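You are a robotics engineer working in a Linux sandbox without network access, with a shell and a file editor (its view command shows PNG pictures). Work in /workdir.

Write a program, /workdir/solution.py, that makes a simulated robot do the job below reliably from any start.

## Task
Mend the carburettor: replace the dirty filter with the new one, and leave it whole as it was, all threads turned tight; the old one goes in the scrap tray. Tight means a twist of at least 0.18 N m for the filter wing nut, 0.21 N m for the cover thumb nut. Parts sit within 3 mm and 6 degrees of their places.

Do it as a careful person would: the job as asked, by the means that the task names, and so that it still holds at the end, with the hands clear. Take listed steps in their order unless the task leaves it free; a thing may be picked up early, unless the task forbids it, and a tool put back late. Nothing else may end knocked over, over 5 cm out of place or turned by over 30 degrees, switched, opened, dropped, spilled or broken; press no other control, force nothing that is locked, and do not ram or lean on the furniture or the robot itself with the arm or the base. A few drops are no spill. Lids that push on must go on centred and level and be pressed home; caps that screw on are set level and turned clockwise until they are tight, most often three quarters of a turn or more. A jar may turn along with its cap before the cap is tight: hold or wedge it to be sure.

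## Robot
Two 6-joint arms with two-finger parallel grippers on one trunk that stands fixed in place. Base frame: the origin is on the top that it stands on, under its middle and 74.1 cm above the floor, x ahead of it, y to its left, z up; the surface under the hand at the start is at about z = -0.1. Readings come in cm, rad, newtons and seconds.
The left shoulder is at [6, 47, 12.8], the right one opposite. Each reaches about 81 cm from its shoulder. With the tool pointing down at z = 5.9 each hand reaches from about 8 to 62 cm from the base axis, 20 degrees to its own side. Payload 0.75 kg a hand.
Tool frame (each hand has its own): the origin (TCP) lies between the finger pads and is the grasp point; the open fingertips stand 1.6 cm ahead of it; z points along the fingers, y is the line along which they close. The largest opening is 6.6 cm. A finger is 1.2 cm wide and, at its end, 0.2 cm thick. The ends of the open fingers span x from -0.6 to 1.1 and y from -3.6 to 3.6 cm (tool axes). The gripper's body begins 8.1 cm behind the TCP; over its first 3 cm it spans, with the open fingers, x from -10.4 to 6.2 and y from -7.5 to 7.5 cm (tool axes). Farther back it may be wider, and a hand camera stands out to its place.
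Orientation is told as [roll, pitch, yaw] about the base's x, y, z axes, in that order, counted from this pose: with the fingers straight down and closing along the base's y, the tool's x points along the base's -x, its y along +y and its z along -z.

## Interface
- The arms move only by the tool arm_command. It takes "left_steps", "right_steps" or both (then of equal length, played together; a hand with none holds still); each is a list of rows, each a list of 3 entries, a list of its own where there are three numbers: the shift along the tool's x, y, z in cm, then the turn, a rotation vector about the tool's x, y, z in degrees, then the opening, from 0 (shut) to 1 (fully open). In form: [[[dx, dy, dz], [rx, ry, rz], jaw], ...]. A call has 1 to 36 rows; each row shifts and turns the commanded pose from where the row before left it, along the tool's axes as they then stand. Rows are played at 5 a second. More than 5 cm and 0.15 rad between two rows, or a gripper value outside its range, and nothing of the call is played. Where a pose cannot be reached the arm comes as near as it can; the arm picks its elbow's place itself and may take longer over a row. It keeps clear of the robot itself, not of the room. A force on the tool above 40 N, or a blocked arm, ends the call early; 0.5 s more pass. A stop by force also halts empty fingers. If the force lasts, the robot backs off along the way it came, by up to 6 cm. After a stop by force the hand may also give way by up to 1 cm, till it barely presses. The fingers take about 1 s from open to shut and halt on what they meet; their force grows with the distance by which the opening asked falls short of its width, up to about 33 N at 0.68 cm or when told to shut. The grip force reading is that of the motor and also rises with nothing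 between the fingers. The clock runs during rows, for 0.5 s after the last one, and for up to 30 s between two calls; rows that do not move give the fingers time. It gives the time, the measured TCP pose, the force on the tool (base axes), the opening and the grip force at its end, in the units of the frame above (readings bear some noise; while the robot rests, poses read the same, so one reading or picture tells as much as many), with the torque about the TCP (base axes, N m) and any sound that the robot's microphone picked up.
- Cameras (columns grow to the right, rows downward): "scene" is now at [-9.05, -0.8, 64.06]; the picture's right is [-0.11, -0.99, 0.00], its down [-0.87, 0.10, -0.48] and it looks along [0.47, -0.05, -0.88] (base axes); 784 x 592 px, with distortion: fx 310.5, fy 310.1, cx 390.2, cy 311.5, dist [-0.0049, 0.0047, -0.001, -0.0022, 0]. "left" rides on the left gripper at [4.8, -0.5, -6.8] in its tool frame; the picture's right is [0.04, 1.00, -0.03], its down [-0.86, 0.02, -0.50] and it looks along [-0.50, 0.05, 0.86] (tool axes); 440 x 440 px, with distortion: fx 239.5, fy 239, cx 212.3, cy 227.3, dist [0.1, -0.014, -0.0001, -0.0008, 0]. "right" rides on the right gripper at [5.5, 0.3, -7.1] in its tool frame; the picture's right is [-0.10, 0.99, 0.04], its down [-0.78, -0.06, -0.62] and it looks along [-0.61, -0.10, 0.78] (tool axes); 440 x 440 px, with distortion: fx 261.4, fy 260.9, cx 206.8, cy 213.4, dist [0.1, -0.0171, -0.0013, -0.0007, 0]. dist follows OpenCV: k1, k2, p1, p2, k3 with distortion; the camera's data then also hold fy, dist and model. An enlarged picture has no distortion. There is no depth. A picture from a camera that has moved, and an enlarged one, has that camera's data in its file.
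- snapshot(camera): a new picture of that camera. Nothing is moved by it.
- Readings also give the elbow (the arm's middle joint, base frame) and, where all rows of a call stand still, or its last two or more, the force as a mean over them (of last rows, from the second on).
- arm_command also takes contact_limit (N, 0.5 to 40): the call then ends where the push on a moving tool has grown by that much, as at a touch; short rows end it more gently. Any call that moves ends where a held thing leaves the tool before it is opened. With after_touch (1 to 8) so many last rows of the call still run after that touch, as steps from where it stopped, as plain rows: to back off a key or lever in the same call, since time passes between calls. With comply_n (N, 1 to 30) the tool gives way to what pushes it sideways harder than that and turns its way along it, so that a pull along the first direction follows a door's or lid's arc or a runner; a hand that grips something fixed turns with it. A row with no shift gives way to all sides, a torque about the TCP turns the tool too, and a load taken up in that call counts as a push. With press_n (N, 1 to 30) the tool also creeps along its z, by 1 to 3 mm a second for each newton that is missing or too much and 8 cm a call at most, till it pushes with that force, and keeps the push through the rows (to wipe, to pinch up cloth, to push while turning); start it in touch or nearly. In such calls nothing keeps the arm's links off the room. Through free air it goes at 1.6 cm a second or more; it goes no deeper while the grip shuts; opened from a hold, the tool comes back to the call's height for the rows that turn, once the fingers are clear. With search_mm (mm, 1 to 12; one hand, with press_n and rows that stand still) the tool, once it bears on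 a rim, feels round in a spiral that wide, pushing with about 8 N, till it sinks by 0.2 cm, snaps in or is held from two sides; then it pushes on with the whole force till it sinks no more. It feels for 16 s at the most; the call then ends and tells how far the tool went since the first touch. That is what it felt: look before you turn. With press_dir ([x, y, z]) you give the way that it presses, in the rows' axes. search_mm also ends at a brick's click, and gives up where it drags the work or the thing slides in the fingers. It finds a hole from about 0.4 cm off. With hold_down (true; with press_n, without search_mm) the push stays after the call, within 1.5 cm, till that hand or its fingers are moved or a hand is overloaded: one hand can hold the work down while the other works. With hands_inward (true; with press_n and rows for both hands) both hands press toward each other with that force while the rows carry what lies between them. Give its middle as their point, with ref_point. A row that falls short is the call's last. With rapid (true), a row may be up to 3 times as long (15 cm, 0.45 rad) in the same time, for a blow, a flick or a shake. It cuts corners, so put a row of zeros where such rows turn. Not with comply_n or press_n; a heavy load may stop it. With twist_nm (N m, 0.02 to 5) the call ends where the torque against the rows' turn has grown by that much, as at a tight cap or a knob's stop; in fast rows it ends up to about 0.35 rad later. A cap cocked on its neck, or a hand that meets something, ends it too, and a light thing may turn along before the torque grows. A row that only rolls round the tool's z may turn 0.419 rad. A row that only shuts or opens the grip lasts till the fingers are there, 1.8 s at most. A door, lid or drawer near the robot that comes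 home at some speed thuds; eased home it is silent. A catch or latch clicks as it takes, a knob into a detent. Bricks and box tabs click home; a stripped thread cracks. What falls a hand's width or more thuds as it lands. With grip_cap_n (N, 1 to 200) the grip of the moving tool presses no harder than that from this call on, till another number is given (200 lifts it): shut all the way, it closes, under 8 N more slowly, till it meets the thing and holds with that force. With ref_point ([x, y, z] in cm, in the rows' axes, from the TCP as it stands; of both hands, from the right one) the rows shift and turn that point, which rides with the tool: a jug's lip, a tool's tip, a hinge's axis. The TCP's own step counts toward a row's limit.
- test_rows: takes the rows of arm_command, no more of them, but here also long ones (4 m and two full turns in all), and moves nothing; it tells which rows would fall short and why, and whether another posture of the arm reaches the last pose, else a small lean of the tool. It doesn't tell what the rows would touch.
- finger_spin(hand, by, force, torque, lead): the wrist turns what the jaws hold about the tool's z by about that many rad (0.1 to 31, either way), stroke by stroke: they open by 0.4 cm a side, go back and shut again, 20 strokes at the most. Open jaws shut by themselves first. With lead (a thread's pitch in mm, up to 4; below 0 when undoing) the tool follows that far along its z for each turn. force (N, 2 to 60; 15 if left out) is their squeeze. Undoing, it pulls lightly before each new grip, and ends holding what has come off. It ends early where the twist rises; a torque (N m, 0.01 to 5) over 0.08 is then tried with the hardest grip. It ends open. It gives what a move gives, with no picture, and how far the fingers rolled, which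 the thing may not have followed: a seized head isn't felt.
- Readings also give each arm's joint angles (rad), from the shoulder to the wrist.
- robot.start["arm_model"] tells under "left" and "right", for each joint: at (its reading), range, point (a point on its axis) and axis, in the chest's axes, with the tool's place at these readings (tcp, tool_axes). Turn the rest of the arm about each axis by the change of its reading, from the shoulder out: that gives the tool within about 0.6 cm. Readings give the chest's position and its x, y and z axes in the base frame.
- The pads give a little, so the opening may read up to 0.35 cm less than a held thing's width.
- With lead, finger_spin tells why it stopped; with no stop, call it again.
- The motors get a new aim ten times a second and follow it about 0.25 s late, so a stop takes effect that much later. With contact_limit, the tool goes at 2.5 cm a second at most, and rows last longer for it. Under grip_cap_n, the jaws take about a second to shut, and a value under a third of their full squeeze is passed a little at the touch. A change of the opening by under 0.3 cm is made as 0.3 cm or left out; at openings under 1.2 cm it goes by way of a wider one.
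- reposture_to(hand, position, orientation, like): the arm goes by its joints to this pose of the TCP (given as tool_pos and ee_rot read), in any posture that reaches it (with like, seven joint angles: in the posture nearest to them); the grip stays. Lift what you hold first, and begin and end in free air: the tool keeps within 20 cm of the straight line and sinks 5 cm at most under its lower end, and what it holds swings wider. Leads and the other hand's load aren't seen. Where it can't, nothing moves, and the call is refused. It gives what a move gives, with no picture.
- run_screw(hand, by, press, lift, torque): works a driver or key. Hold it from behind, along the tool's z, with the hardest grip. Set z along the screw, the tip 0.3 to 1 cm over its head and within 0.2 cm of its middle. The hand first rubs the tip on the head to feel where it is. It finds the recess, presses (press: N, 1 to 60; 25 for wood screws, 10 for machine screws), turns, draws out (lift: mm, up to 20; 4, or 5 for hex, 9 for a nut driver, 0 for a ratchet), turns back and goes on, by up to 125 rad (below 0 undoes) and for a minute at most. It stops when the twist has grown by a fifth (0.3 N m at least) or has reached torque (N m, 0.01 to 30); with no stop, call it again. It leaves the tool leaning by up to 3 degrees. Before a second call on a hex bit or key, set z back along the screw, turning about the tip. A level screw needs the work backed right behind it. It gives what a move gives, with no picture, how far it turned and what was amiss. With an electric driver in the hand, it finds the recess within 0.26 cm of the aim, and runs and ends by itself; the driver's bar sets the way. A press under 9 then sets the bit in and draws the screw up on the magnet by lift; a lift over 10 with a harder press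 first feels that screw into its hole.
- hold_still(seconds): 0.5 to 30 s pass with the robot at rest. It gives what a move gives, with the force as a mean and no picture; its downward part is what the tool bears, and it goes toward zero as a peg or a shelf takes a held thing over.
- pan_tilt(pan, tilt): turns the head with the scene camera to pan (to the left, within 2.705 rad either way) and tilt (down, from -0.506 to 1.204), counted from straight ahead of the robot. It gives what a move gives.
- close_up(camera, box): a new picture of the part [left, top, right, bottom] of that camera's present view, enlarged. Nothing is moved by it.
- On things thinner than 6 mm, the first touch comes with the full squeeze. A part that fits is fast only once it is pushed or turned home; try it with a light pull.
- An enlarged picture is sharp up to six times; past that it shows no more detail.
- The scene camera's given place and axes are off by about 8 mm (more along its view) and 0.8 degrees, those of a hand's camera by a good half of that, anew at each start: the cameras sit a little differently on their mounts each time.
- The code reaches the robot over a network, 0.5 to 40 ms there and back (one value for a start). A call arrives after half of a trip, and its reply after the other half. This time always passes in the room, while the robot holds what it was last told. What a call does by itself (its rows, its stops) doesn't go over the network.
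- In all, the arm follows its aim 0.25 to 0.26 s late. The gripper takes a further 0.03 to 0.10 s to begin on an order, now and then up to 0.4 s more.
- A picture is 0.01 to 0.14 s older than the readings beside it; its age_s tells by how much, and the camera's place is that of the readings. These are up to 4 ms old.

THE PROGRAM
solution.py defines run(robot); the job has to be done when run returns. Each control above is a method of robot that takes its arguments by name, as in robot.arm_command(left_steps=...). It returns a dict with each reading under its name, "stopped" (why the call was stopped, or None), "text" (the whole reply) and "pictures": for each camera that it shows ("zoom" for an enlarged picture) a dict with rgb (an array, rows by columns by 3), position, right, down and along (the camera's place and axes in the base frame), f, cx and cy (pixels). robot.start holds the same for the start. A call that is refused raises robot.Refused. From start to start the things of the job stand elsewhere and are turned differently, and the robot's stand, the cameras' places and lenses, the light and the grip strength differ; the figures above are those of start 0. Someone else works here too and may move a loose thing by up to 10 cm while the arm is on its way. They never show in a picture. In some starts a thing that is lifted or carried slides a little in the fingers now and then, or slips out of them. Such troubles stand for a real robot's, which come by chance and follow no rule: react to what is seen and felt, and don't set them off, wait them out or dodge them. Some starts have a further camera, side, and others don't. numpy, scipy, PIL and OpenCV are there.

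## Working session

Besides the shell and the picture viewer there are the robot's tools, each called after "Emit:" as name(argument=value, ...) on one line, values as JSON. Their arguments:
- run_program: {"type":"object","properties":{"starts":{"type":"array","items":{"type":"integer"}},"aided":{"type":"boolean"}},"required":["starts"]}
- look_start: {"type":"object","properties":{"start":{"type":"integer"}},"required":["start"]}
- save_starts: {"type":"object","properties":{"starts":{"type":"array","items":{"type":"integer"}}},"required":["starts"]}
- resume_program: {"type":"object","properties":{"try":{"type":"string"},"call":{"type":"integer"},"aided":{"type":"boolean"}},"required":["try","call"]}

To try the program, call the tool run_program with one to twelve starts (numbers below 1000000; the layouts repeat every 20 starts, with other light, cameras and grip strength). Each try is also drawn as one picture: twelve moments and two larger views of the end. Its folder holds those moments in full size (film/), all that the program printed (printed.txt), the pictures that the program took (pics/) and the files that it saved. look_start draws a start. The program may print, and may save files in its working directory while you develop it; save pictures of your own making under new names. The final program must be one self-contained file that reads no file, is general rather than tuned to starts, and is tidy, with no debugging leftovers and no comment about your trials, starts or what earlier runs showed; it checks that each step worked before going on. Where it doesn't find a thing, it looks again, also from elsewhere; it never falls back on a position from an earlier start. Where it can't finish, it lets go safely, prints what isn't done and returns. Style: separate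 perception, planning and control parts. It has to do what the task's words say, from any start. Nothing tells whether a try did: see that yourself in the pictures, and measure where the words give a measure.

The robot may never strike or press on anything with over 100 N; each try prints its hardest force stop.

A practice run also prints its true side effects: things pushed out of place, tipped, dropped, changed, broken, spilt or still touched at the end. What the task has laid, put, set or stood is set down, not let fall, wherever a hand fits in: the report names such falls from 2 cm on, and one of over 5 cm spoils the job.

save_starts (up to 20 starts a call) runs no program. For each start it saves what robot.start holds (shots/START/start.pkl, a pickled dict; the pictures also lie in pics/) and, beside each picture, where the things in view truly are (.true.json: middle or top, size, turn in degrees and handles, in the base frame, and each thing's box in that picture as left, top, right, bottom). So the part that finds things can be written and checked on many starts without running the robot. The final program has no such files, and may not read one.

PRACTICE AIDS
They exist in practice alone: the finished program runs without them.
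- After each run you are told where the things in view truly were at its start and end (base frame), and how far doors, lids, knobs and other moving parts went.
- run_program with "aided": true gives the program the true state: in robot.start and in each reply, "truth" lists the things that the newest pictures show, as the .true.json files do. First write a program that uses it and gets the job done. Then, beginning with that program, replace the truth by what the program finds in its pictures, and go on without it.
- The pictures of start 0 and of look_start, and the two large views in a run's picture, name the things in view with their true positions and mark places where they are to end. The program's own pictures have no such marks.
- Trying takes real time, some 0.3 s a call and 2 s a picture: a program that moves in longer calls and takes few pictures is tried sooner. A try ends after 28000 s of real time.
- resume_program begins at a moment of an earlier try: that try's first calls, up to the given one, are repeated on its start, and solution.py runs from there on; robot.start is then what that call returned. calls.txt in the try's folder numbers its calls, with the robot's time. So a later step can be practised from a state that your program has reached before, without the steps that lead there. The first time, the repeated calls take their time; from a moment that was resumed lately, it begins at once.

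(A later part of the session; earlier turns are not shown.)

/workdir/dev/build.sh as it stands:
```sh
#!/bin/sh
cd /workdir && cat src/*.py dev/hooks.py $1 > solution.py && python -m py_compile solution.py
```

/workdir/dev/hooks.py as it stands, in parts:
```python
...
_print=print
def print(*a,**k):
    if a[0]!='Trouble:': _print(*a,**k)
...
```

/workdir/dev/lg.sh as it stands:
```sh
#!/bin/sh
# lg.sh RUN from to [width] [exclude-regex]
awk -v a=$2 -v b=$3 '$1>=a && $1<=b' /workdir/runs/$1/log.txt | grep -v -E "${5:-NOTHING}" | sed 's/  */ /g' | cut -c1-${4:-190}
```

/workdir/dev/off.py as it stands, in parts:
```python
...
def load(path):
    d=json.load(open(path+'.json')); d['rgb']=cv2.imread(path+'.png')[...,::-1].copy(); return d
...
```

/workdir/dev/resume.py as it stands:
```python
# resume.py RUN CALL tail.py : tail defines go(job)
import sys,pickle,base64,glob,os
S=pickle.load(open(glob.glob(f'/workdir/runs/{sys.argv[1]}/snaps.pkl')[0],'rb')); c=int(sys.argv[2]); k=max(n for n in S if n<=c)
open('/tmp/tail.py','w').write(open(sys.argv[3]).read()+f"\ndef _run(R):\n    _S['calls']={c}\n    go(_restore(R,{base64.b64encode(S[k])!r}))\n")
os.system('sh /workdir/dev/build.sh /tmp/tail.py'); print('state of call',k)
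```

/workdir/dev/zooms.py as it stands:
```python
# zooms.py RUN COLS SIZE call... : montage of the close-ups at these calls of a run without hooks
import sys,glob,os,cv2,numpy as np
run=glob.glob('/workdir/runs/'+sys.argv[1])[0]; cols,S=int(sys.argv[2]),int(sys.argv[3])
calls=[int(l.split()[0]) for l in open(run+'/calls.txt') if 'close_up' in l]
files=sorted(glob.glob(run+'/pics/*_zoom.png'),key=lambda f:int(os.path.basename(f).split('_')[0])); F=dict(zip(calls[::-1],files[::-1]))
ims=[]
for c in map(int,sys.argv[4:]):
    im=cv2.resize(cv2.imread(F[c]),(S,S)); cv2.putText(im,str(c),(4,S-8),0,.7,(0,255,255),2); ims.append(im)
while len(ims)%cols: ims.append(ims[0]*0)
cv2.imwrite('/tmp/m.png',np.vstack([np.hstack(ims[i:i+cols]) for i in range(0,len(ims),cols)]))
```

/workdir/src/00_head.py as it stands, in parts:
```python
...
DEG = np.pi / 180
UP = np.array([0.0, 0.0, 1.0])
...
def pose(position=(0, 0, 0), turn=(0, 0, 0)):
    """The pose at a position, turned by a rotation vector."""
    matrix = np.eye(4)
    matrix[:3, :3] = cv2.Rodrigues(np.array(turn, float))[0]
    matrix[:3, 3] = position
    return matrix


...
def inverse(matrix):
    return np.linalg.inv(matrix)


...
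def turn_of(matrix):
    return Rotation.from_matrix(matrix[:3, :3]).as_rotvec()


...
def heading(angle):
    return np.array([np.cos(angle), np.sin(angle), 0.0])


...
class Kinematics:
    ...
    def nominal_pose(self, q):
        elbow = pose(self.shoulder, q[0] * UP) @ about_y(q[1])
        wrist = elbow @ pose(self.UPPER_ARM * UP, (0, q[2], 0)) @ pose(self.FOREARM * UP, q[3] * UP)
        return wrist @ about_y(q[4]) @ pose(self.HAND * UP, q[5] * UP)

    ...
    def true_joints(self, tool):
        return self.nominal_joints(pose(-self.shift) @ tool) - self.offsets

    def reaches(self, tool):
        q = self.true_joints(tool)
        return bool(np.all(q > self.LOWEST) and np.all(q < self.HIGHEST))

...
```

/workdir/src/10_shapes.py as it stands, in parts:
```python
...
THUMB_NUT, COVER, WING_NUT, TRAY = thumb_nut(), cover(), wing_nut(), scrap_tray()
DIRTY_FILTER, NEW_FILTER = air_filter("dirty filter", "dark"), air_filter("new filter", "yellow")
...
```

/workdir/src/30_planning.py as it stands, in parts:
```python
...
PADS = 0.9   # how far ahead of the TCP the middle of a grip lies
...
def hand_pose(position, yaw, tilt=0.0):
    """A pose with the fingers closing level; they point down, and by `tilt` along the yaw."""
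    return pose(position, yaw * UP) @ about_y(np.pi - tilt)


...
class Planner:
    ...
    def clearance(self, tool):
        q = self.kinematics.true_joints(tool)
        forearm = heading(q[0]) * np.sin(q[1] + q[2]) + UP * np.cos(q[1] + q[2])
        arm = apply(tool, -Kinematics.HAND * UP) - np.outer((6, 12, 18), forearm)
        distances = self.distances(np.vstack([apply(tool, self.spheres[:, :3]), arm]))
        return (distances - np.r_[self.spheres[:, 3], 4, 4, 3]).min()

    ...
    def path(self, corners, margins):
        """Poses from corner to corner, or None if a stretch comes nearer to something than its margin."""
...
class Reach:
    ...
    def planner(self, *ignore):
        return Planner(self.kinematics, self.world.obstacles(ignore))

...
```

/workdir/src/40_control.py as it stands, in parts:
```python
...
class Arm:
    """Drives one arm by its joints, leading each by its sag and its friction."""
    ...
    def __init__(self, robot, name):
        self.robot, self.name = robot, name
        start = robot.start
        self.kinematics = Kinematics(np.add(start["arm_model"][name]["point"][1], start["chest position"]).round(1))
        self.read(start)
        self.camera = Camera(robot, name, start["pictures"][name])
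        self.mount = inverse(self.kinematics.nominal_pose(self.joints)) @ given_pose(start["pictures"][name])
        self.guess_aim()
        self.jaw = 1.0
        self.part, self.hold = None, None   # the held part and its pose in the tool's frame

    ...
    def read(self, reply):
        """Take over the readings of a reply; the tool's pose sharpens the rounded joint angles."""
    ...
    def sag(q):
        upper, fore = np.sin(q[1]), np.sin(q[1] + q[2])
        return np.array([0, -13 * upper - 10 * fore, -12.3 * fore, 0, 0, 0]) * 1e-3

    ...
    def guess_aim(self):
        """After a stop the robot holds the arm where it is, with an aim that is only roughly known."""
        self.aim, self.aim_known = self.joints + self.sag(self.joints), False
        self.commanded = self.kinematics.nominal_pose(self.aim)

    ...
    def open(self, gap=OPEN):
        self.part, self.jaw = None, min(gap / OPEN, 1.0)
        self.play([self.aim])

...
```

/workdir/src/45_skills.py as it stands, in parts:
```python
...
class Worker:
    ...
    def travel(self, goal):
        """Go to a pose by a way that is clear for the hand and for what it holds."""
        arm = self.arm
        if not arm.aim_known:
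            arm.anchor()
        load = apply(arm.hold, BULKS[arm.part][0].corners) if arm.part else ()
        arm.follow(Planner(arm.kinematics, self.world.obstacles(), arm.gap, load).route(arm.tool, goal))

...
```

Emit:
run_program(starts=[1016,1023], aided=true)

```text
start 1016: the program ran to its end; ended at 4705 s after 1438 calls; force stops 0; side effects: none; picture: runs/051_start1016/film.png
truly, at the start (base frame, cm): new filter middle [19.6, 5.6, 2.2], turned 162.0 degrees; filter cover middle [29.1, 10.8, 12.7], turned -94.0 degrees; cover thumb nut middle [29.1, 10.8, 18.2], turned 130.0 degrees; scrap tray top [18.4, -19.5, -0.3], turned -100.0 degrees; leaflet middle [54.9, -3.1, 12.6], turned -95.0 degrees; scrap tray middle [18.4, -19.5, 0.9], turned -100.0 degrees
truly, at the end (base frame, cm): new filter middle [29.1, 10.7, 11.0], turned -124.0 degrees; filter cover middle [46.2, 40.4, 3.9], turned -66.0 degrees; filter wing nut middle [29.1, 10.8, 14.7], turned 118.0 degrees; cover thumb nut middle [18.6, 27.0, 0.1], turned 37.0 degrees; dirty filter middle [18.3, -19.6, 2.6], turned -97.0 degrees; scrap tray top [18.4, -19.7, -0.3], turned -100.0 degrees; scrap tray middle [18.4, -19.7, 0.9], turned -100.0 degrees
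The wing nut is tight: it bore a twist of 0.35 N m.
Not done: fit the cover; fit the thumb nut; check on the dirty filter
peak 22 cpu 1140 ['167:the cover slipped from the fingers', '597:the cover slipped from the fingers', '671:the cover is not to be seen', '748:the cover is not to be seen', '822:the cover is not to be seen', '898:the cover is not to be seen', '974:the cover is not to be seen', '1051:the cover is not to be seen', '1127:the cover is not to be seen', '1204:the cover is not to be seen', '1280:the cover is not to be seen', '1356:the cover is not to be seen', '1430:the cover is not to be seen']

start 1023: the program ran to its end; ended at 1352 s after 797 calls; force stops 0; side effects: none; picture: runs/051_start1023/film.png
truly, at the start (base frame, cm): new filter middle [20.4, 6.4, 2.2], turned 52.0 degrees; filter cover middle [30.2, 13.1, 12.7], turned -85.0 degrees; cover thumb nut middle [30.2, 13.1, 18.1], turned -85.0 degrees; scrap tray top [32.5, -11.8, -0.3], turned -171.0 degrees; leaflet middle [53.0, 1.7, 12.6], turned -88.0 degrees
truly, at the end (base frame, cm): filter cover middle [30.3, 13.0, 12.7], turned -85.0 degrees; cover thumb nut middle [30.2, 13.1, 18.1], turned 171.0 degrees; dirty filter middle [31.6, -11.7, 2.6], turned -97.0 degrees
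The wing nut is tight: it bore a twist of 0.38 N m.
The thumb nut is tight: it bore a twist of 0.42 N m.
Done.
peak 22 cpu 40 ['64:row 9 steps farther than a row can; nothing moved', '65:row 1 steps farther than a row can; nothing moved']
```

View /workdir/runs/051_start1016/film.png

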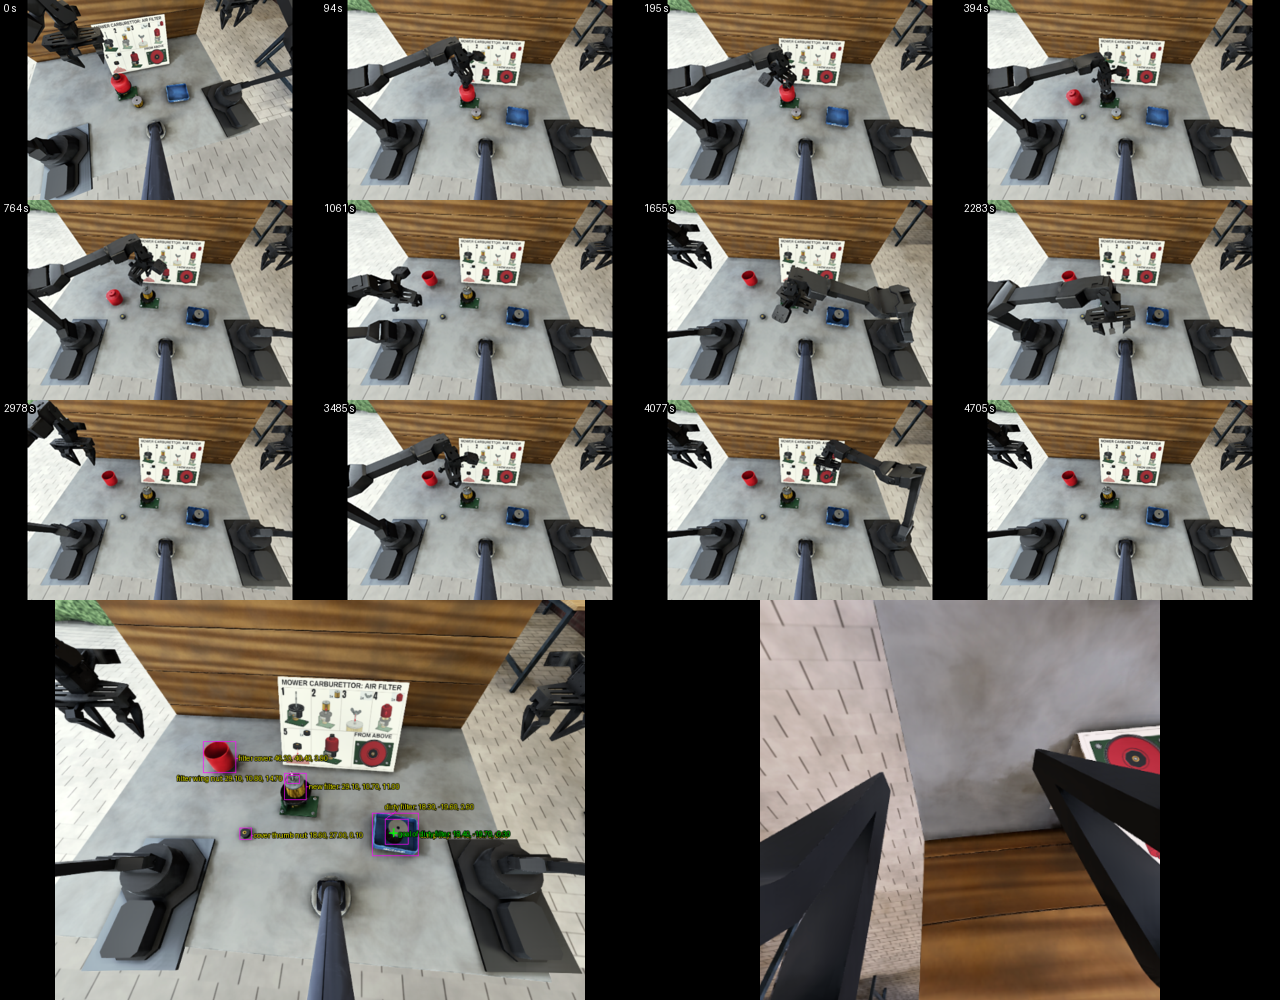

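```bash
cd /workdir && sh dev/lg.sh 051_start1016 134 176 230; echo ...; sh dev/lg.sh 051_start1016 575 625 230
```

```text
 141 268 . settle (8) | l [-0.03 -0.01 19.39] y-218 t 0.3 F [0.4 0.2 0.2] M 0.02 gap 5.27
 142 269 . shut (1) | l [0.01 0. 19.4] y-218 t 0.3 F [1.4 -3.3 2.2] M 0.04 gap 2.93 <T thumb [29.1, 10.8, 18.6] y-99 t0>
 143 275 . roll (1) False | l [0.03 -0.05 19.48] y-259 t 0.0 F [2.3 -1.9 1.9] M -0.04 gap 2.90 foot [0.02 -0.05 18.56] <T thumb [29.0, 10.8, 18.7] y-142 t0>
 144 275 . tug (1) True | l [0. -0.01 20.04] y-259 t 0.1 F [-0.4 1.2 -4.] M -0.04 gap 2.90 foot [-0.01 -0. 19.13] <T thumb [29.0, 10.8, 19.2] y-142 t0>
 145 276 park <T thumb [29.0, 10.8, 20.0] y-142 t0>
 145 276 set_down Site[18. 27. -0.84] y-79
 148 292 locate[0.0s] #148 THUMB_NUT 0.60 d [0.02 0.09 0.06] [17.77 27.09 2.1] yaw -43 lean [0.42 -1.37] HOLD [0.08 0.05 1.75] yaw 143 lean [-1.42 -0.06] v <T thumb [18.4, 27.0, 2.9] y37 t0>
 156 298 . lower (8) True | l [-10.5 16.11 0.94] y-79 t 1.0 F [-1.5 5.4 20.1] M 0.03 gap 2.88 foot [-10.47 16.18 0.08] <T thumb [18.6, 26.9, 0.1] y37 t0>
 159 302 take_off cover <T thumb [18.6, 27.0, 0.1] y37 t0>
 159 302 fetch cover Site[28.49 10.87 7.96] y0 (left)
 159 302 take Pick(cover w3.9 y-58 t0)
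 161 307 locate[0.0s] #161 COVER 0.86 d [-0.06 -0.01 0.03] [28.42 10.85 7.99] yaw 2 lean [0.85 -0.06] <T dirty [29.1, 10.8, 11.0] y-94 t0>
 165 311 . settle (2) | l [0.02 -0.07 17.47] y-58 t -0.2 F [0.6 -2.4 0.7] M 0.06 gap 6.59
 166 312 . shut (1) | l [-0.05 0.07 17.49] y-58 t -0.6 F [2.3 -1. 1.6] M 0.00 gap 3.87
 167 316 STOP stopped in row 15 (left hand): the held thing left the tool; the commanded pose is now the measured one
 167 316 !! take Dropped the cover slipped from the fingers <T cover [29.0, 11.1, 13.1] y-91 t5>
 167 316 back_off
 170 321 look_over
 171 321 . anchor (1) | l [0.07 0.04 28.32] y-58 t -0.5 F [-4.1 7.6 -4.5] M 0.00 gap 6.55
 173 328 locate[0.6s] #173 TRAY 0.79 d [0.2 -0.05 0.] [17.92 -19.16 -0.85] yaw 79 lean [1.19 0.31]
 174 328 locate[0.2s] #174 NEW_FILTER 0.81 d [-0.04 -0.03 -0.04] [19.01 5.34 -0.91] yaw -5 lean [0.38 0.12]
 175 328 locate[0.7s] #175 THUMB_NUT 0.83 d [0.16 -0.77 -0.01] [18.18 26.27 -0.85] yaw -31 lean [0.01 0.01]
 175 328 take_off cover
...
 576 947 . roll (1) False | l [-0.01 0.02 15.35] y88 t 0.2 F [0.9 -0.3 0.6] M -0.09 gap 5.29
 577 948 . settle (0) | l [-0. -0.02 15.37] y89 t 0.1 F [0.2 0.5 -4.6] M -0.08 gap 5.29
 578 949 . shut (1) | l [0.02 -0.03 15.36] y-270 t 0.0 F [1.9 -2.4 0.3] M 0.08 gap 1.39
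 580 951 . wind_up (2) 0.45 | l [0.03 -0.04 15.36] y88 t -0.1 F [0.4 -2.9 -0.3] M 0.52 gap 1.40 foot [0.02 -0.02 14.62]
 583 955 is_seated wing nut
 584 956 . anchor (1) | l [0.06 -0.06 20.37] y89 t -0.2 F [0.3 -1. -3.7] M 0.00 gap 6.61
 587 967 locate[0.3s] #587 WING_NUT 0.69 d [0.03 -0.01 0.05] [28.52 10.85 13.8] yaw 118 lean [0.02 0.04]
 587 967 put_on cover
 587 967 fetch cover Site[28.49 10.87 7.96] y0 (left)
 587 967 take Pick(cover w3.9 y-30 t0)
 589 972 locate[0.0s] #589 COVER 0.90 d [0.45 1.08 0.] [30.48 34.07 -0.84] yaw -1 lean [0.52 -0.31]
 589 972 locate[0.3s] #589 COVER none
 589 972 take Pick(cover w3.9 y-28 t0)
 591 974 locate[0.0s] #591 COVER 0.86 d [-0. 0.05 0.03] [30.51 34.1 -0.82] yaw 2 lean [0.51 -0.26]
 591 974 locate[0.3s] #591 COVER none
 594 978 . settle (1) | l [2.11 23.26 8.54] y-28 t -0.2 F [-1.2 1.1 1.1] M -0.02 gap 6.61
 595 979 . shut (1) | l [2.06 23.18 8.54] y-28 t -0.2 F [-1. 0.6 1.6] M 0.00 gap 3.89
 596 981 fit Site[28.49 10.87 7.96] y-58 <T cover [31.3, 34.0, 7.0] y-63 t0>
 596 981 slip_on Site[28.49 10.87 7.96] y-58 0.35
 597 984 STOP stopped in row 6 (left hand): the held thing left the tool; the commanded pose is now the measured one
 597 984 !! travel Dropped the cover slipped from the fingers <T cover [46.1, 40.4, 4.0] y-66 t179>
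 597 984 back_off
 600 988 look_over <T cover [46.2, 40.4, 3.9] y-66 t180>
 601 989 . anchor (1) | l [2.34 23.01 26.27] y-28 t 0.7 F [-4.8 1.7 -4.6] M 0.01 gap 6.61
 603 992 locate[0.5s] #603 TRAY 0.79 d [0.22 -0.21 -0.01] [17.93 -19.31 -0.86] yaw 79 lean [1.21 0.31]
 604 992 locate[0.7s] #604 THUMB_NUT 0.83 d [0.16 -0.77 -0.01] [18.18 26.27 -0.85] yaw -31 lean [0.01 0.01]
 605 992 locate[0.1s] #605 DIRTY_FILTER 0.79 d [-0.13 0.26 -0.04] [17.54 -19.23 -0.39] yaw 3 lean [0.36 -0.06]
 605 992 put_on cover
 606 992 locate[0.4s] #606 COVER 0.47 d [16.28 6.66 0.02] [47.05 40.51 -0.82] yaw 1 lean [1.15 0.35]
 606 992 locate[9.3s] #606 COVER 0.59 d [17.42 4.17 0.] [43.59 38.02 3.46] yaw -162 lean [55.02 34.98] v
 606 992 confirm cover [43.59 38.02 3.46] yaw -162 lean [55.02 34.98] v
 608 1007 locate[0.1s] #608 COVER none
 608 1007 locate[1.1s] #608 COVER none
 610 1013 locate[0.4s] #610 COVER none
 610 1013 locate[8.1s] #610 COVER 0.59 d [21.45 4.96 0.06] [47.62 -17.89 3.52] yaw -96 lean [5.83 84.12] v
 610 1013 confirm cover [47.62 -17.89 3.52] yaw -96 lean [5.83 84.12] v
 612 1029 locate[0.1s] #612 COVER none
 612 1029 locate[1.0s] #612 COVER none
 616 1043 locate[0.2s] #616 COVER none
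 616 1043 locate[4.3s] #616 COVER none
 618 1052 locate[0.2s] #618 COVER none
 618 1052 locate[3.6s] #618 COVER none
 620 1061 locate[0.2s] #620 COVER none
 620 1061 locate[4.2s] #620 COVER none
 622 1071 locate[0.1s] #622 COVER none
 622 1071 locate[2.9s] #622 COVER none
 624 1081 locate[0.2s] #624 COVER none
 624 1081 locate[2.6s] #624 COVER none
```

```bash
cd /workdir && for f in runs/0[345]*/log.txt; do grep -H -A2 "!!.*Dropped" $f | grep -E "Dropped|look_over <T" | sed 's/runs\///; s/\/log.txt//; s/  */ /g; s/slipped from the fingers//; s/Dropped the//' | cut -c1-150; done | tail -70; ls -d runs/04[5-9]* runs/05* | wc -l; sh dev/lg.sh 051_start1023 55 70 200
```

```text
030_start128: 381 612 !! travel  new filter  <T new f [37.1, -24.2, 2.6] y-160 t0>
032_start117: 118 268 !! travel  thumb nut 
032_start117: 273 480 !! unscrew  wing nut 
033_start148: 516 757 !! take  wing nut  <T wing [27.3, -17.6, 0.6] y75 t0>
033_start152: 157 343 !! travel  cover  <T cover [18.9, 26.2, 3.8] y8 t91>
037_start140: 591 1212 !! lower  wing nut  <T wing [17.2, 27.5, 0.8] y174 t0>
040_start140: 958 1905 !! take  wing nut  <T wing [17.2, 19.4, 0.7] y140 t90>
040_start140: 996 1993 !! lower  wing nut  <T wing [26.9, 34.2, 0.8] y-147 t0>
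042_start155: 185 350 !! take  cover  <T cover [31.4, 12.7, 13.1] y-90 t0>
042_start160: 131 289 !! travel  thumb nut  <T thumb [16.4, 31.3, 0.7] y-49 t180>
042_start160: 574 948 !! travel  cover  <T cover [10.4, 19.7, 4.5] y-123 t0>
043_start155: 342 506 !! take  cover  <T cover [31.4, 12.8, 13.1] y-88 t0>
045_start155: 612 994 !! travel  cover  <T cover [27.3, 36.3, 4.3] y-62 t0>
046_start209: 328 556 !! travel  dirty filter  <T dirty [24.6, 12.1, 11.5] y-93 t0>
046_start209: 346 591 !! take  dirty filter  <T dirty [24.6, 12.0, 11.5] y-92 t0>
047_start212: 156 344 !! take  cover  <T cover [11.0, 5.3, 13.2] y-97 t6>
047_start216: 150 314 !! take  cover  <T cover [28.8, 10.6, 13.1] y-95 t5>
047_start220: 564 938 !! take  cover  <T cover [5.5, 21.8, 4.5] y-112 t0>
047_start228: 144 272 !! travel  thumb nut  <T thumb [29.7, -1.1, 19.1] y-27 t0>
049_start313: 590 945 !! travel  cover  <T cover [22.6, 29.7, 4.4] y-62 t0>
051_start1016: 167 316 !! take  cover  <T cover [29.0, 11.1, 13.1] y-91 t5>
051_start1016: 597 984 !! travel  cover  <T cover [46.1, 40.4, 4.0] y-66 t179>
051_start1016- 600 988 look_over <T cover [46.2, 40.4, 3.9] y-66 t180>
62
 55 128 locate[0.2s] #55 CARBURETTOR 0.71 d [0.61 0.67 -0.12] [32.54 14.88 0.08] yaw -142 lean [-1.93 -2.06]
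 55 128 calib [0. -0.14 0.87 0.84 -1.08 -2.09] [-0.8 -0.47 -0.2] [31.05 13.87 -1.47] [0.91 0.88 0.57]
 57 133 locate[0.1s] #57 CARBURETTOR 0.78 d [-1.1 -0.27 0.32] [29.95 13.61 -1.15] yaw -118 lean [0.85 -0.76]
 57 133 calib [0. -0.56 0.54 1.33 0.07 -3.62] [-0.23 -0.5 -0.44] [29.65 13.4 -0.78] [3.3 0.74 0.59 0.47]
 57 133 calib [0. -0.44 0.34 1.35 0.16 -3.65] [-0.23 -0.38 -0.47] [29.65 13.44 -0.62] [0.73 0.56 0.41]
 59 137 locate[0.1s] #59 CARBURETTOR 0.63 d [-0.15 -0.12 0.04] [29.5 13.32 -0.58] yaw -117 lean [0.14 0.65]
 59 137 calib [0. -0.35 0.12 1.34 0.25 -3.78] [-0.29 -0.23 -0.5] [29.71 13.45 -0.43] [0.63 0.62 0.41 2.34]
 59 137 calib [0. -0.44 0.34 1.35 0.16 -3.65] [-0.23 -0.38 -0.47] [29.65 13.44 -0.62] [0.73 0.56 0.41]
 61 140 locate[0.1s] #61 CARBURETTOR 0.77 d [0.09 0.09 0.04] [29.75 13.52 -0.59] yaw -110 lean [-0.39 -0.67]
 61 140 calib [0. -0.32 0.03 1.37 0.38 -3.7] [-0.15 -0.26 -0.62] [29.56 13.4 -0.43] [0.76 0.61 0.45 0.64]
 63 144 locate[0.1s] #63 CARBURETTOR 0.75 d [-0.11 0.03 0.01] [29.46 13.43 -0.43] yaw -93 lean [0.12 -0.2]
 63 144 calib [0. -0.32 0.11 1.41 0.35 -3.87] [-0.18 -0.29 -0.57] [29.52 13.41 -0.55] [0.76 0.59 0.64 0.68 0.68]
 64 144 !! travel Refused row 9 steps farther than a row can; nothing moved
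 64 144 Traceback (most recent call last):
 64 144 back_off
 65 144 !! back_off Refused row 1 steps farther than a row can; nothing moved
 65 144 Traceback (most recent call last):
 65 144 back_off
 68 148 look_over
 70 159 calibrate
 70 159 calibrate 9
```

```bash
cd /workdir && nproc && (timeout 500 python dev/t_dist.py drop 5 400 > /tmp/d5.txt 2>&1; cut -c1-160 /tmp/d5.txt | tail -40; tail -1 /tmp/d5.txt)
```

```text
2
12 thumb nut 1 [16.7  13.16] axis 9.4 easel -11.6 the thumb nut is out of reach 0s
0 wing nut 1 [27.09 15.52] axis 8.6 easel -12.7 the wing nut is out of reach 0s
14 wing nut 3 [8.52 9.08] axis 10.7 easel -24.3 the wing nut is out of reach 0s
14 cover 1 [22.46 23.53] axis 12.1 easel -11.9 the cover is out of reach 0s
10 thumb nut 1 [13.97 12.72] axis 8.7 easel -23.2 the thumb nut is out of reach 0s
11 cover 1 [32.07 24.05] axis 12.6 easel -13.8 the cover is out of reach 0s
12 wing nut 2 [17.07 11.2 ] axis 8.1 easel -11.2 the wing nut is out of reach 0s
15 cover 1 [32.74 24.07] axis 11.4 easel -12.1 the cover is out of reach 0s
17 wing nut 2 [16.54  8.75] axis 8.4 easel -13.0 the wing nut is out of reach 0s
10 wing nut 3 [9.68 7.32] axis 10.9 easel -28.1 the wing nut is out of reach 0s
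12 wing nut 1 [16.41 12.63] axis 8.8 easel -11.9 the wing nut is out of reach 0s
17 wing nut 1 [25.25 10.06] axis 9.0 easel -4.5 the wing nut is out of reach 0s
[(('cover', 0, 'ok'), 31), (('cover', 1, 'FAIL'), 3), (('cover', 1, 'ok'), 25), (('new filter', 0, 'ok'), 25), (('new filter', 1, 'ok'), 19), (('new filter', 2,
[(('cover', 0, 'ok'), 31), (('cover', 1, 'FAIL'), 3), (('cover', 1, 'ok'), 25), (('new filter', 0, 'ok'), 25), (('new filter', 1, 'ok'), 19), (('new filter', 2, 'ok'), 21), (('thumb nut', 0, 'ok'), 18), (('thumb nut', 1, 'FAIL'), 2), (('thumb nut', 1, 'ok'), 17), (('thumb nut', 2, 'ok'), 13), (('wing nut', 0, 'ok'), 18), (('wing nut', 1, 'FAIL'), 3), (('wing nut', 1, 'ok'), 15), (('wing nut', 2, 'FAIL'), 2), (('wing nut', 2, 'ok'), 10), (('wing nut', 3, 'FAIL'), 2), (('wing nut', 3, 'ok'), 9)]
```

```bash
cd /workdir && python dev/zooms.py 051_start1016 2 600 606 608; cat dev/show.py
```

```text
exec(open('/workdir/dev/off.py').read())
# show.py RUN COLS SIZE [shape names or zoom numbers]
R=recs(sys.argv[1]); sel=sys.argv[4:]; raw='raw' in sel; sel=[s for s in sel if s!='raw']; ims=[]
for r in R:
    if sel and r['shape'] not in sel and str(r['zoom']) not in sel: continue
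    p=picture(r); ok=r['place'] is not None
    ims.append(overlay(p,[] if raw or r['S'] is None else [(r['S'],r['place'],(0,255,0)) if ok else (r['S'],r['guess'],(0,0,255))],f"{r['zoom']} {r['shape']} {r['score'] or 0:.2f}",max(1,int(sys.argv[3])/p.rgb.shape[1])))
mont(ims,'/tmp/m.png',int(sys.argv[2]),int(sys.argv[3]))
```

View /tmp/m.png

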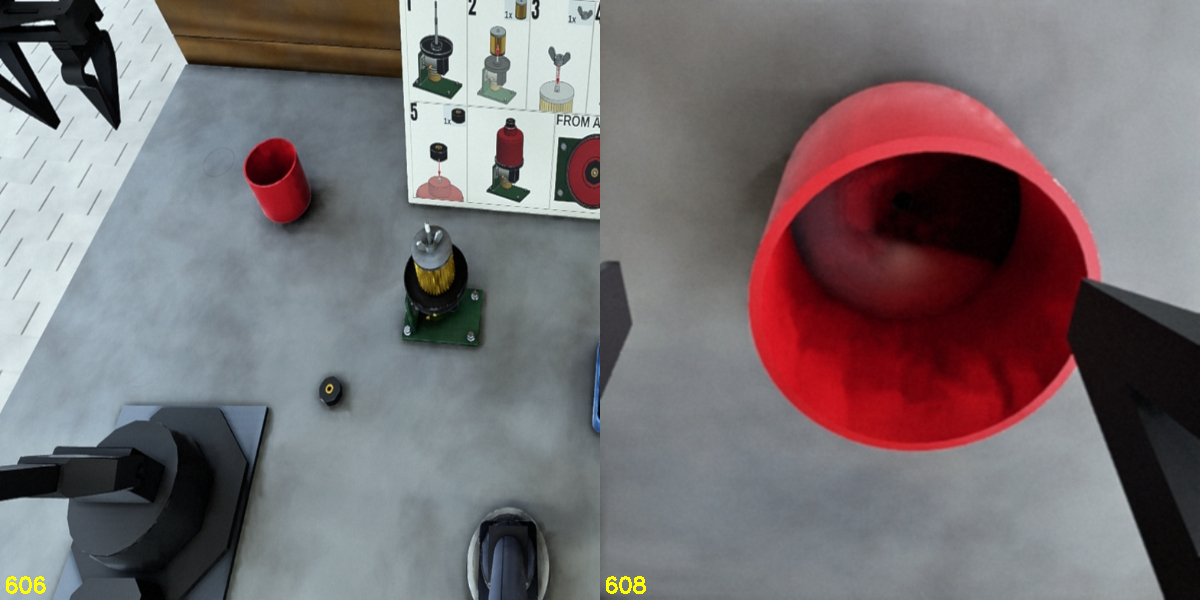

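```bash
cd /workdir && cat > /tmp/lag.py <<'E'
exec(open('/workdir/dev/off.py').read())
for f in sorted(glob.glob('/workdir/runs/04[5-9]*/plays.pkl')+glob.glob('/workdir/runs/05*/plays.pkl')):
    P=pickle.load(open(f,'rb'))
    out=[(c,n[0],(aim-q-Arm.sag(q)),q) for c,n,aim,q,F,M,gap,known,tool,T,mom in P if np.abs(aim-q-Arm.sag(q)).max()>0.08 and abs(M)<0.15 and gap>6]
    if out: print(f[14:-10],len(out),*out[0])
run='/workdir/runs/050_start1016'
calls=[int(l.split()[0]) for l in open(run+'/calls.txt') if 'close_up' in l]
files=sorted(glob.glob(run+'/pics/*_zoom.png'),key=lambda f:int(os.path.basename(f).split('_')[0])); F=dict(zip(calls[::-1],files[::-1]))
for c in (575,614,619,621):
    d=load(F[c][:-4]); print(c,d['position'],d['right'],d['along'])
E
python /tmp/lag.py | tail -30; sed -n 570,622p runs/050_start1016/calls.txt | awk '{printf "%s:%s%s ",$1,$2,substr($4,1,1)}'; python dev/zooms.py 050_start1016 4 380 575 614 619 621
```

```text
575 [26.14, 14.46, 35.43] [0.811, 0.584, 0.0345] [0.3518, -0.4398, -0.8264]
614 [26.19, 14.5, 24.5] [0.8112, 0.5831, 0.0453] [0.3686, -0.4495, -0.8137]
619 [26.25, 14.49, 29.6] [0.8122, 0.5823, 0.037] [0.3617, -0.4528, -0.8149]
621 [25.5, 43.42, 12.18] [0.5724, -0.82, -0.0052] [-0.8003, -0.5573, -0.2213]
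570:958.9a 571:959.6a 572:961.6a 573:963.7a 574:968.9a 575:968.9c 576:969.7a 577:970.4a 578:971.2a 579:971.9a 580:972.8a 581:973.6a 582:974.3a 583:975.0a 584:975.9a 585:976.6a 586:977.5a 587:978.3a 588:979.0a 589:979.8a 590:980.5a 591:981.2a 592:982.0a 593:982.7a 594:983.5a 595:984.3a 596:985.0a 597:985.8a 598:986.5a 599:987.2a 600:988.0a 601:988.7a 602:989.5a 603:990.2a 604:990.9a 605:991.7a 606:992.4a 607:993.1a 608:993.9a 609:994.6a 610:995.3a 611:996.1a 612:996.8a 613:997.6a 614:997.7c 615:998.5a 616:999.6a 617:1001.7a 618:1002.5a 619:1002.5c 620:1008.8a 621:1008.8c 622:1010.6a 
```

View /tmp/m.png

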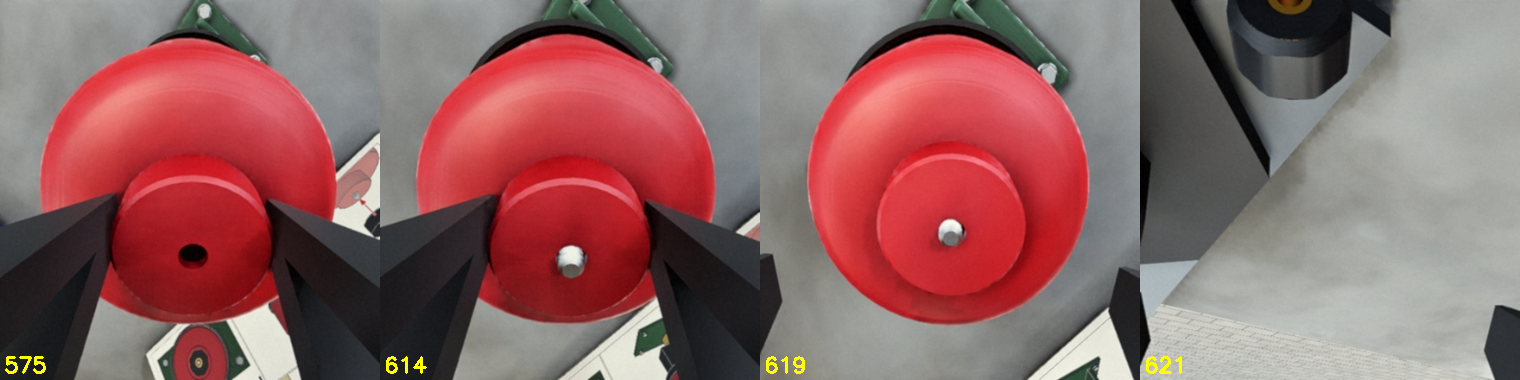

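```bash
cd /workdir && cat > /tmp/t1.py <<'E'
def go(job):
    w=job.world; f=job.fitter; a=f.arm; R=a.robot
    for k in job.workers: k.arm.read(R.start); k.arm.guess_aim(); k.arm.part=None; k.arm.jaw=1.0
    w.places.pop(COVER,None); w.places.pop(THUMB_NUT,None); w.fitted=[NEW_FILTER,WING_NUT,COVER]
    _print(R.start['arm_model']['left']['range'])
    f.travel(hand_pose((24,33,12),-40*DEG))
    K=a.kinematics; nut=np.array([15.5,39,0.7])
    for r in (12.5,15,17):
      p=K.shoulder*(1,1,0)+r*heading(-40*DEG)+0.7*UP
      for yaw,tilt in ((35,-45),(-40,-45),(-40,-30),(-40,-20),(-40,-10),(-40,0),(-130,0),(50,0),(110,20),(110,45)):
        t=hand_pose(p,yaw*DEG,tilt*DEG)@pose(-PADS*UP); q=K.true_joints(t); rows=[]; c=a.commanded
        for qq in np.linspace(a.joints,q,11)[1:]:
            s=inverse(c)@K.nominal_pose(qq); c=c@s; rows.append([s[:3,3].tolist(),(turn_of(s)/DEG).tolist(),1])
        x=R.test_rows(left_steps=rows)['text']
        _print(r,yaw,tilt,q,K.reaches(t),round(f.reach.planner().clearance(t),1),x[:260].replace('\n',' '))
E
python dev/resume.py 051_start1016 586 /tmp/t1.py
```

```text
state of call 586
```

Emit:
resume_program(try="050_start1016", call=618, aided=true)

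```text
start 1016: the program ran to its end; ended at 1009 s after 32 calls; force stops 0; side effects: none; picture: runs/052_start1016/film.png
truly, at the start (base frame, cm): new filter middle [19.6, 5.6, 2.2], turned 162.0 degrees; filter cover middle [29.1, 10.8, 12.7], turned -94.0 degrees; cover thumb nut middle [29.1, 10.8, 18.2], turned 130.0 degrees; scrap tray top [18.4, -19.5, -0.3], turned -100.0 degrees; leaflet middle [54.9, -3.1, 12.6], turned -95.0 degrees; scrap tray middle [18.4, -19.5, 0.9], turned -100.0 degrees
truly, at the end (base frame, cm): new filter middle [29.1, 10.7, 11.0], turned -124.0 degrees; filter cover middle [29.1, 10.7, 12.7], turned -95.0 degrees; cover thumb nut middle [16.1, 39.0, 0.8], turned 121.0 degrees; dirty filter middle [18.5, -19.5, 2.6], turned -96.0 degrees; scrap tray top [18.4, -19.6, -0.3], turned -100.0 degrees; scrap tray middle [18.4, -19.6, 0.9], turned -100.0 degrees
last pose from here; it does with the tool turned by [0.0, 0.227, -0.122] rad about the base axes)
15 -40 -45 [-0.7   0.44  2.1  -0.    1.36 -0.  ] True 5.6 every row is in reach
15 -40 -30 [-0.7   0.23  2.24 -0.    1.16 -0.  ] True 4.2 every row is in reach
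15 -40 -20 [-0.7   0.09  2.34 -0.    1.03 -0.  ] True 2.5 every row is in reach
15 -40 -10 [-0.7  -0.06  2.44 -0.    0.9  -0.  ] True 1.0 every row is in reach
15 -40 0 [-0.7  -0.21  2.55 -0.    0.77 -0.  ] True -0.5 every row is in reach
15 -130 0 [-0.7  -0.21  2.55 -0.    0.77  1.57] True -1.6 left hand would fall short: row 8, 9, 10 (row 8: the arm would meet the robot's body; short by 0.8 cm and 0.087 rad; no clear posture reaches the last pose from here; it does with the tool turned by [0.332, 0.401, 0.0] rad about the base axes)
15 50 0 [-0.7  -0.21  2.55 -0.    0.77 -1.57] True -1.6 left hand would fall short: row 8, 9, 10 (row 8: the arm would meet the robot's body; short by 0.8 cm and 0.087 rad; no clear posture reaches the last pose from here; it does with the tool turned by [0.332, 0.401, 0.0] rad about the base axes)
15 110 20 [-0.87  0.07  2.36  0.14  1.01 -2.88] True 0.4 every row is in reach
15 110 45 [-0.96  0.42  2.14  0.19  1.33 -3.  ] False 3.9 every row is in reach
17 35 -45 [-0.1   0.35  2.27 -0.52  1.2  -0.35] True 3.6 every row is in reach
17 -40 -45 [-0.7   0.48  2.02 -0.    1.39 -0.  ] True 4.9 every row is in reach
17 -40 -30 [-0.7   0.28  2.17 -0.    1.19 -0.  ] True 5.6 every row is in reach
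17 -40 -20 [-0.7   0.15  2.27 -0.    1.04 -0.  ] True 4.5 every row is in reach
17 -40 -10 [-0.7   0.01  2.38 -0.    0.9  -0.  ] True 2.9 every row is in reach
17 -40 0 [-0.7  -0.13  2.49 -0.    0.75 -0.  ] True 1.5 every row is in reach
17 -130 0 [-0.7  -0.13  2.49 -0.    0.75  1.57] True 0.4 left hand would fall short: row 10 (row 10: the arm would meet the robot's body; short by 0.4 cm and 0.052 rad; no clear posture reaches the last pose from here; it does with the tool turned by [0.175, 0.209, 0.0] rad about the base axes)
17 50 0 [-0.7  -0.13  2.49 -0.    0.75 -1.57] True 0.4 left hand would fall short: row 10 (row 10: the arm would meet the robot's body; short by 0.3 cm and 0.035 rad; no clear posture reaches the last pose from here; it does with the tool turned by [-0.017, 0.262, 0.0] rad about the base axes)
17 110 20 [-0.85  0.13  2.29  0.14  1.02 -2.87] True 2.4 every row is in reach
17 110 45 [-0.94  0.46  2.07  0.2   1.36 -2.98] False 3.3 every row is in reach
peak 4 cpu 0
```

```bash
cd /workdir && head -12 runs/052_start1016/printed.txt | sed 's/no clear posture reaches the last pose from here; //; s/left hand would fall short//' | cut -c1-230
```

```text
[[-3.05433, 3.05433], [-1.81514, 1.22173], [0.0, 0.0], [0.03491, 3.10669], [-3.05433, 3.05433], [-1.8326, 2.19911], [-3.05433, 3.05433]]
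12.5 35 -45 [ 0.02  0.27  2.39 -0.44  1.18 -0.28] True -0.4 : row 8, 9, 10 (row 8: the arm would meet the robot's body; short by 0.4 cm and 0.052 rad; no clear posture reaches the last pose from here)
12.5 -40 -45 [-0.7   0.39  2.19 -0.    1.32 -0.  ] True 3.2 every row is in reach
12.5 -40 -30 [-0.7   0.17  2.33 -0.    1.14 -0.  ] True 1.7 every row is in reach
12.5 -40 -20 [-0.7   0.01  2.42 -0.    1.03 -0.  ] True 0.1 every row is in reach
12.5 -40 -10 [-0.7  -0.15  2.52 -0.    0.92 -0.  ] True -1.5 every row is in reach
12.5 -40 0 [-0.7  -0.32  2.62 -0.    0.81 -0.  ] True -3.0 : row 10 (row 10: the arm would meet the robot's body; short by 0.6 cm and 0.0 rad; it does with the tool turned by [-0.017, 0.262, 0.0] rad about the base axes)
12.5 -130 0 [-0.7  -0.32  2.62 -0.    0.81  1.57] True -4.1 : row 7, 8, 9, 10 (row 7: the arm would meet the robot's body; short by 0.8 cm and 0.087 rad; no clear posture reaches the last pose from here)
12.5 50 0 [-0.7  -0.32  2.62 -0.    0.81 -1.57] True -4.1 : row 7, 8, 9, 10 (row 7: the arm would meet the robot's body; short by 0.8 cm and 0.087 rad; no clear posture reaches the last pose from here)
12.5 110 20 [-0.89 -0.01  2.44  0.13  1.01 -2.9 ] True -2.1 : row 8, 9, 10 (row 8: the arm would meet the robot's body; short by 1.3 cm and 0.244 rad; another posture of the arm reaches the last pose)
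12.5 110 45 [-0.98  0.37  2.23  0.17  1.29 -3.02] False 1.5 every row is in reach
15 35 -45 [-0.05  0.31  2.33 -0.49  1.19 -0.32] True 1.8 : row 10 (row 10: the arm would meet the robot's body; short by 0.5 cm and 0.105 rad; it does with the tool turned by [0.0, 0.227, -0.122] rad about the base axes)
```

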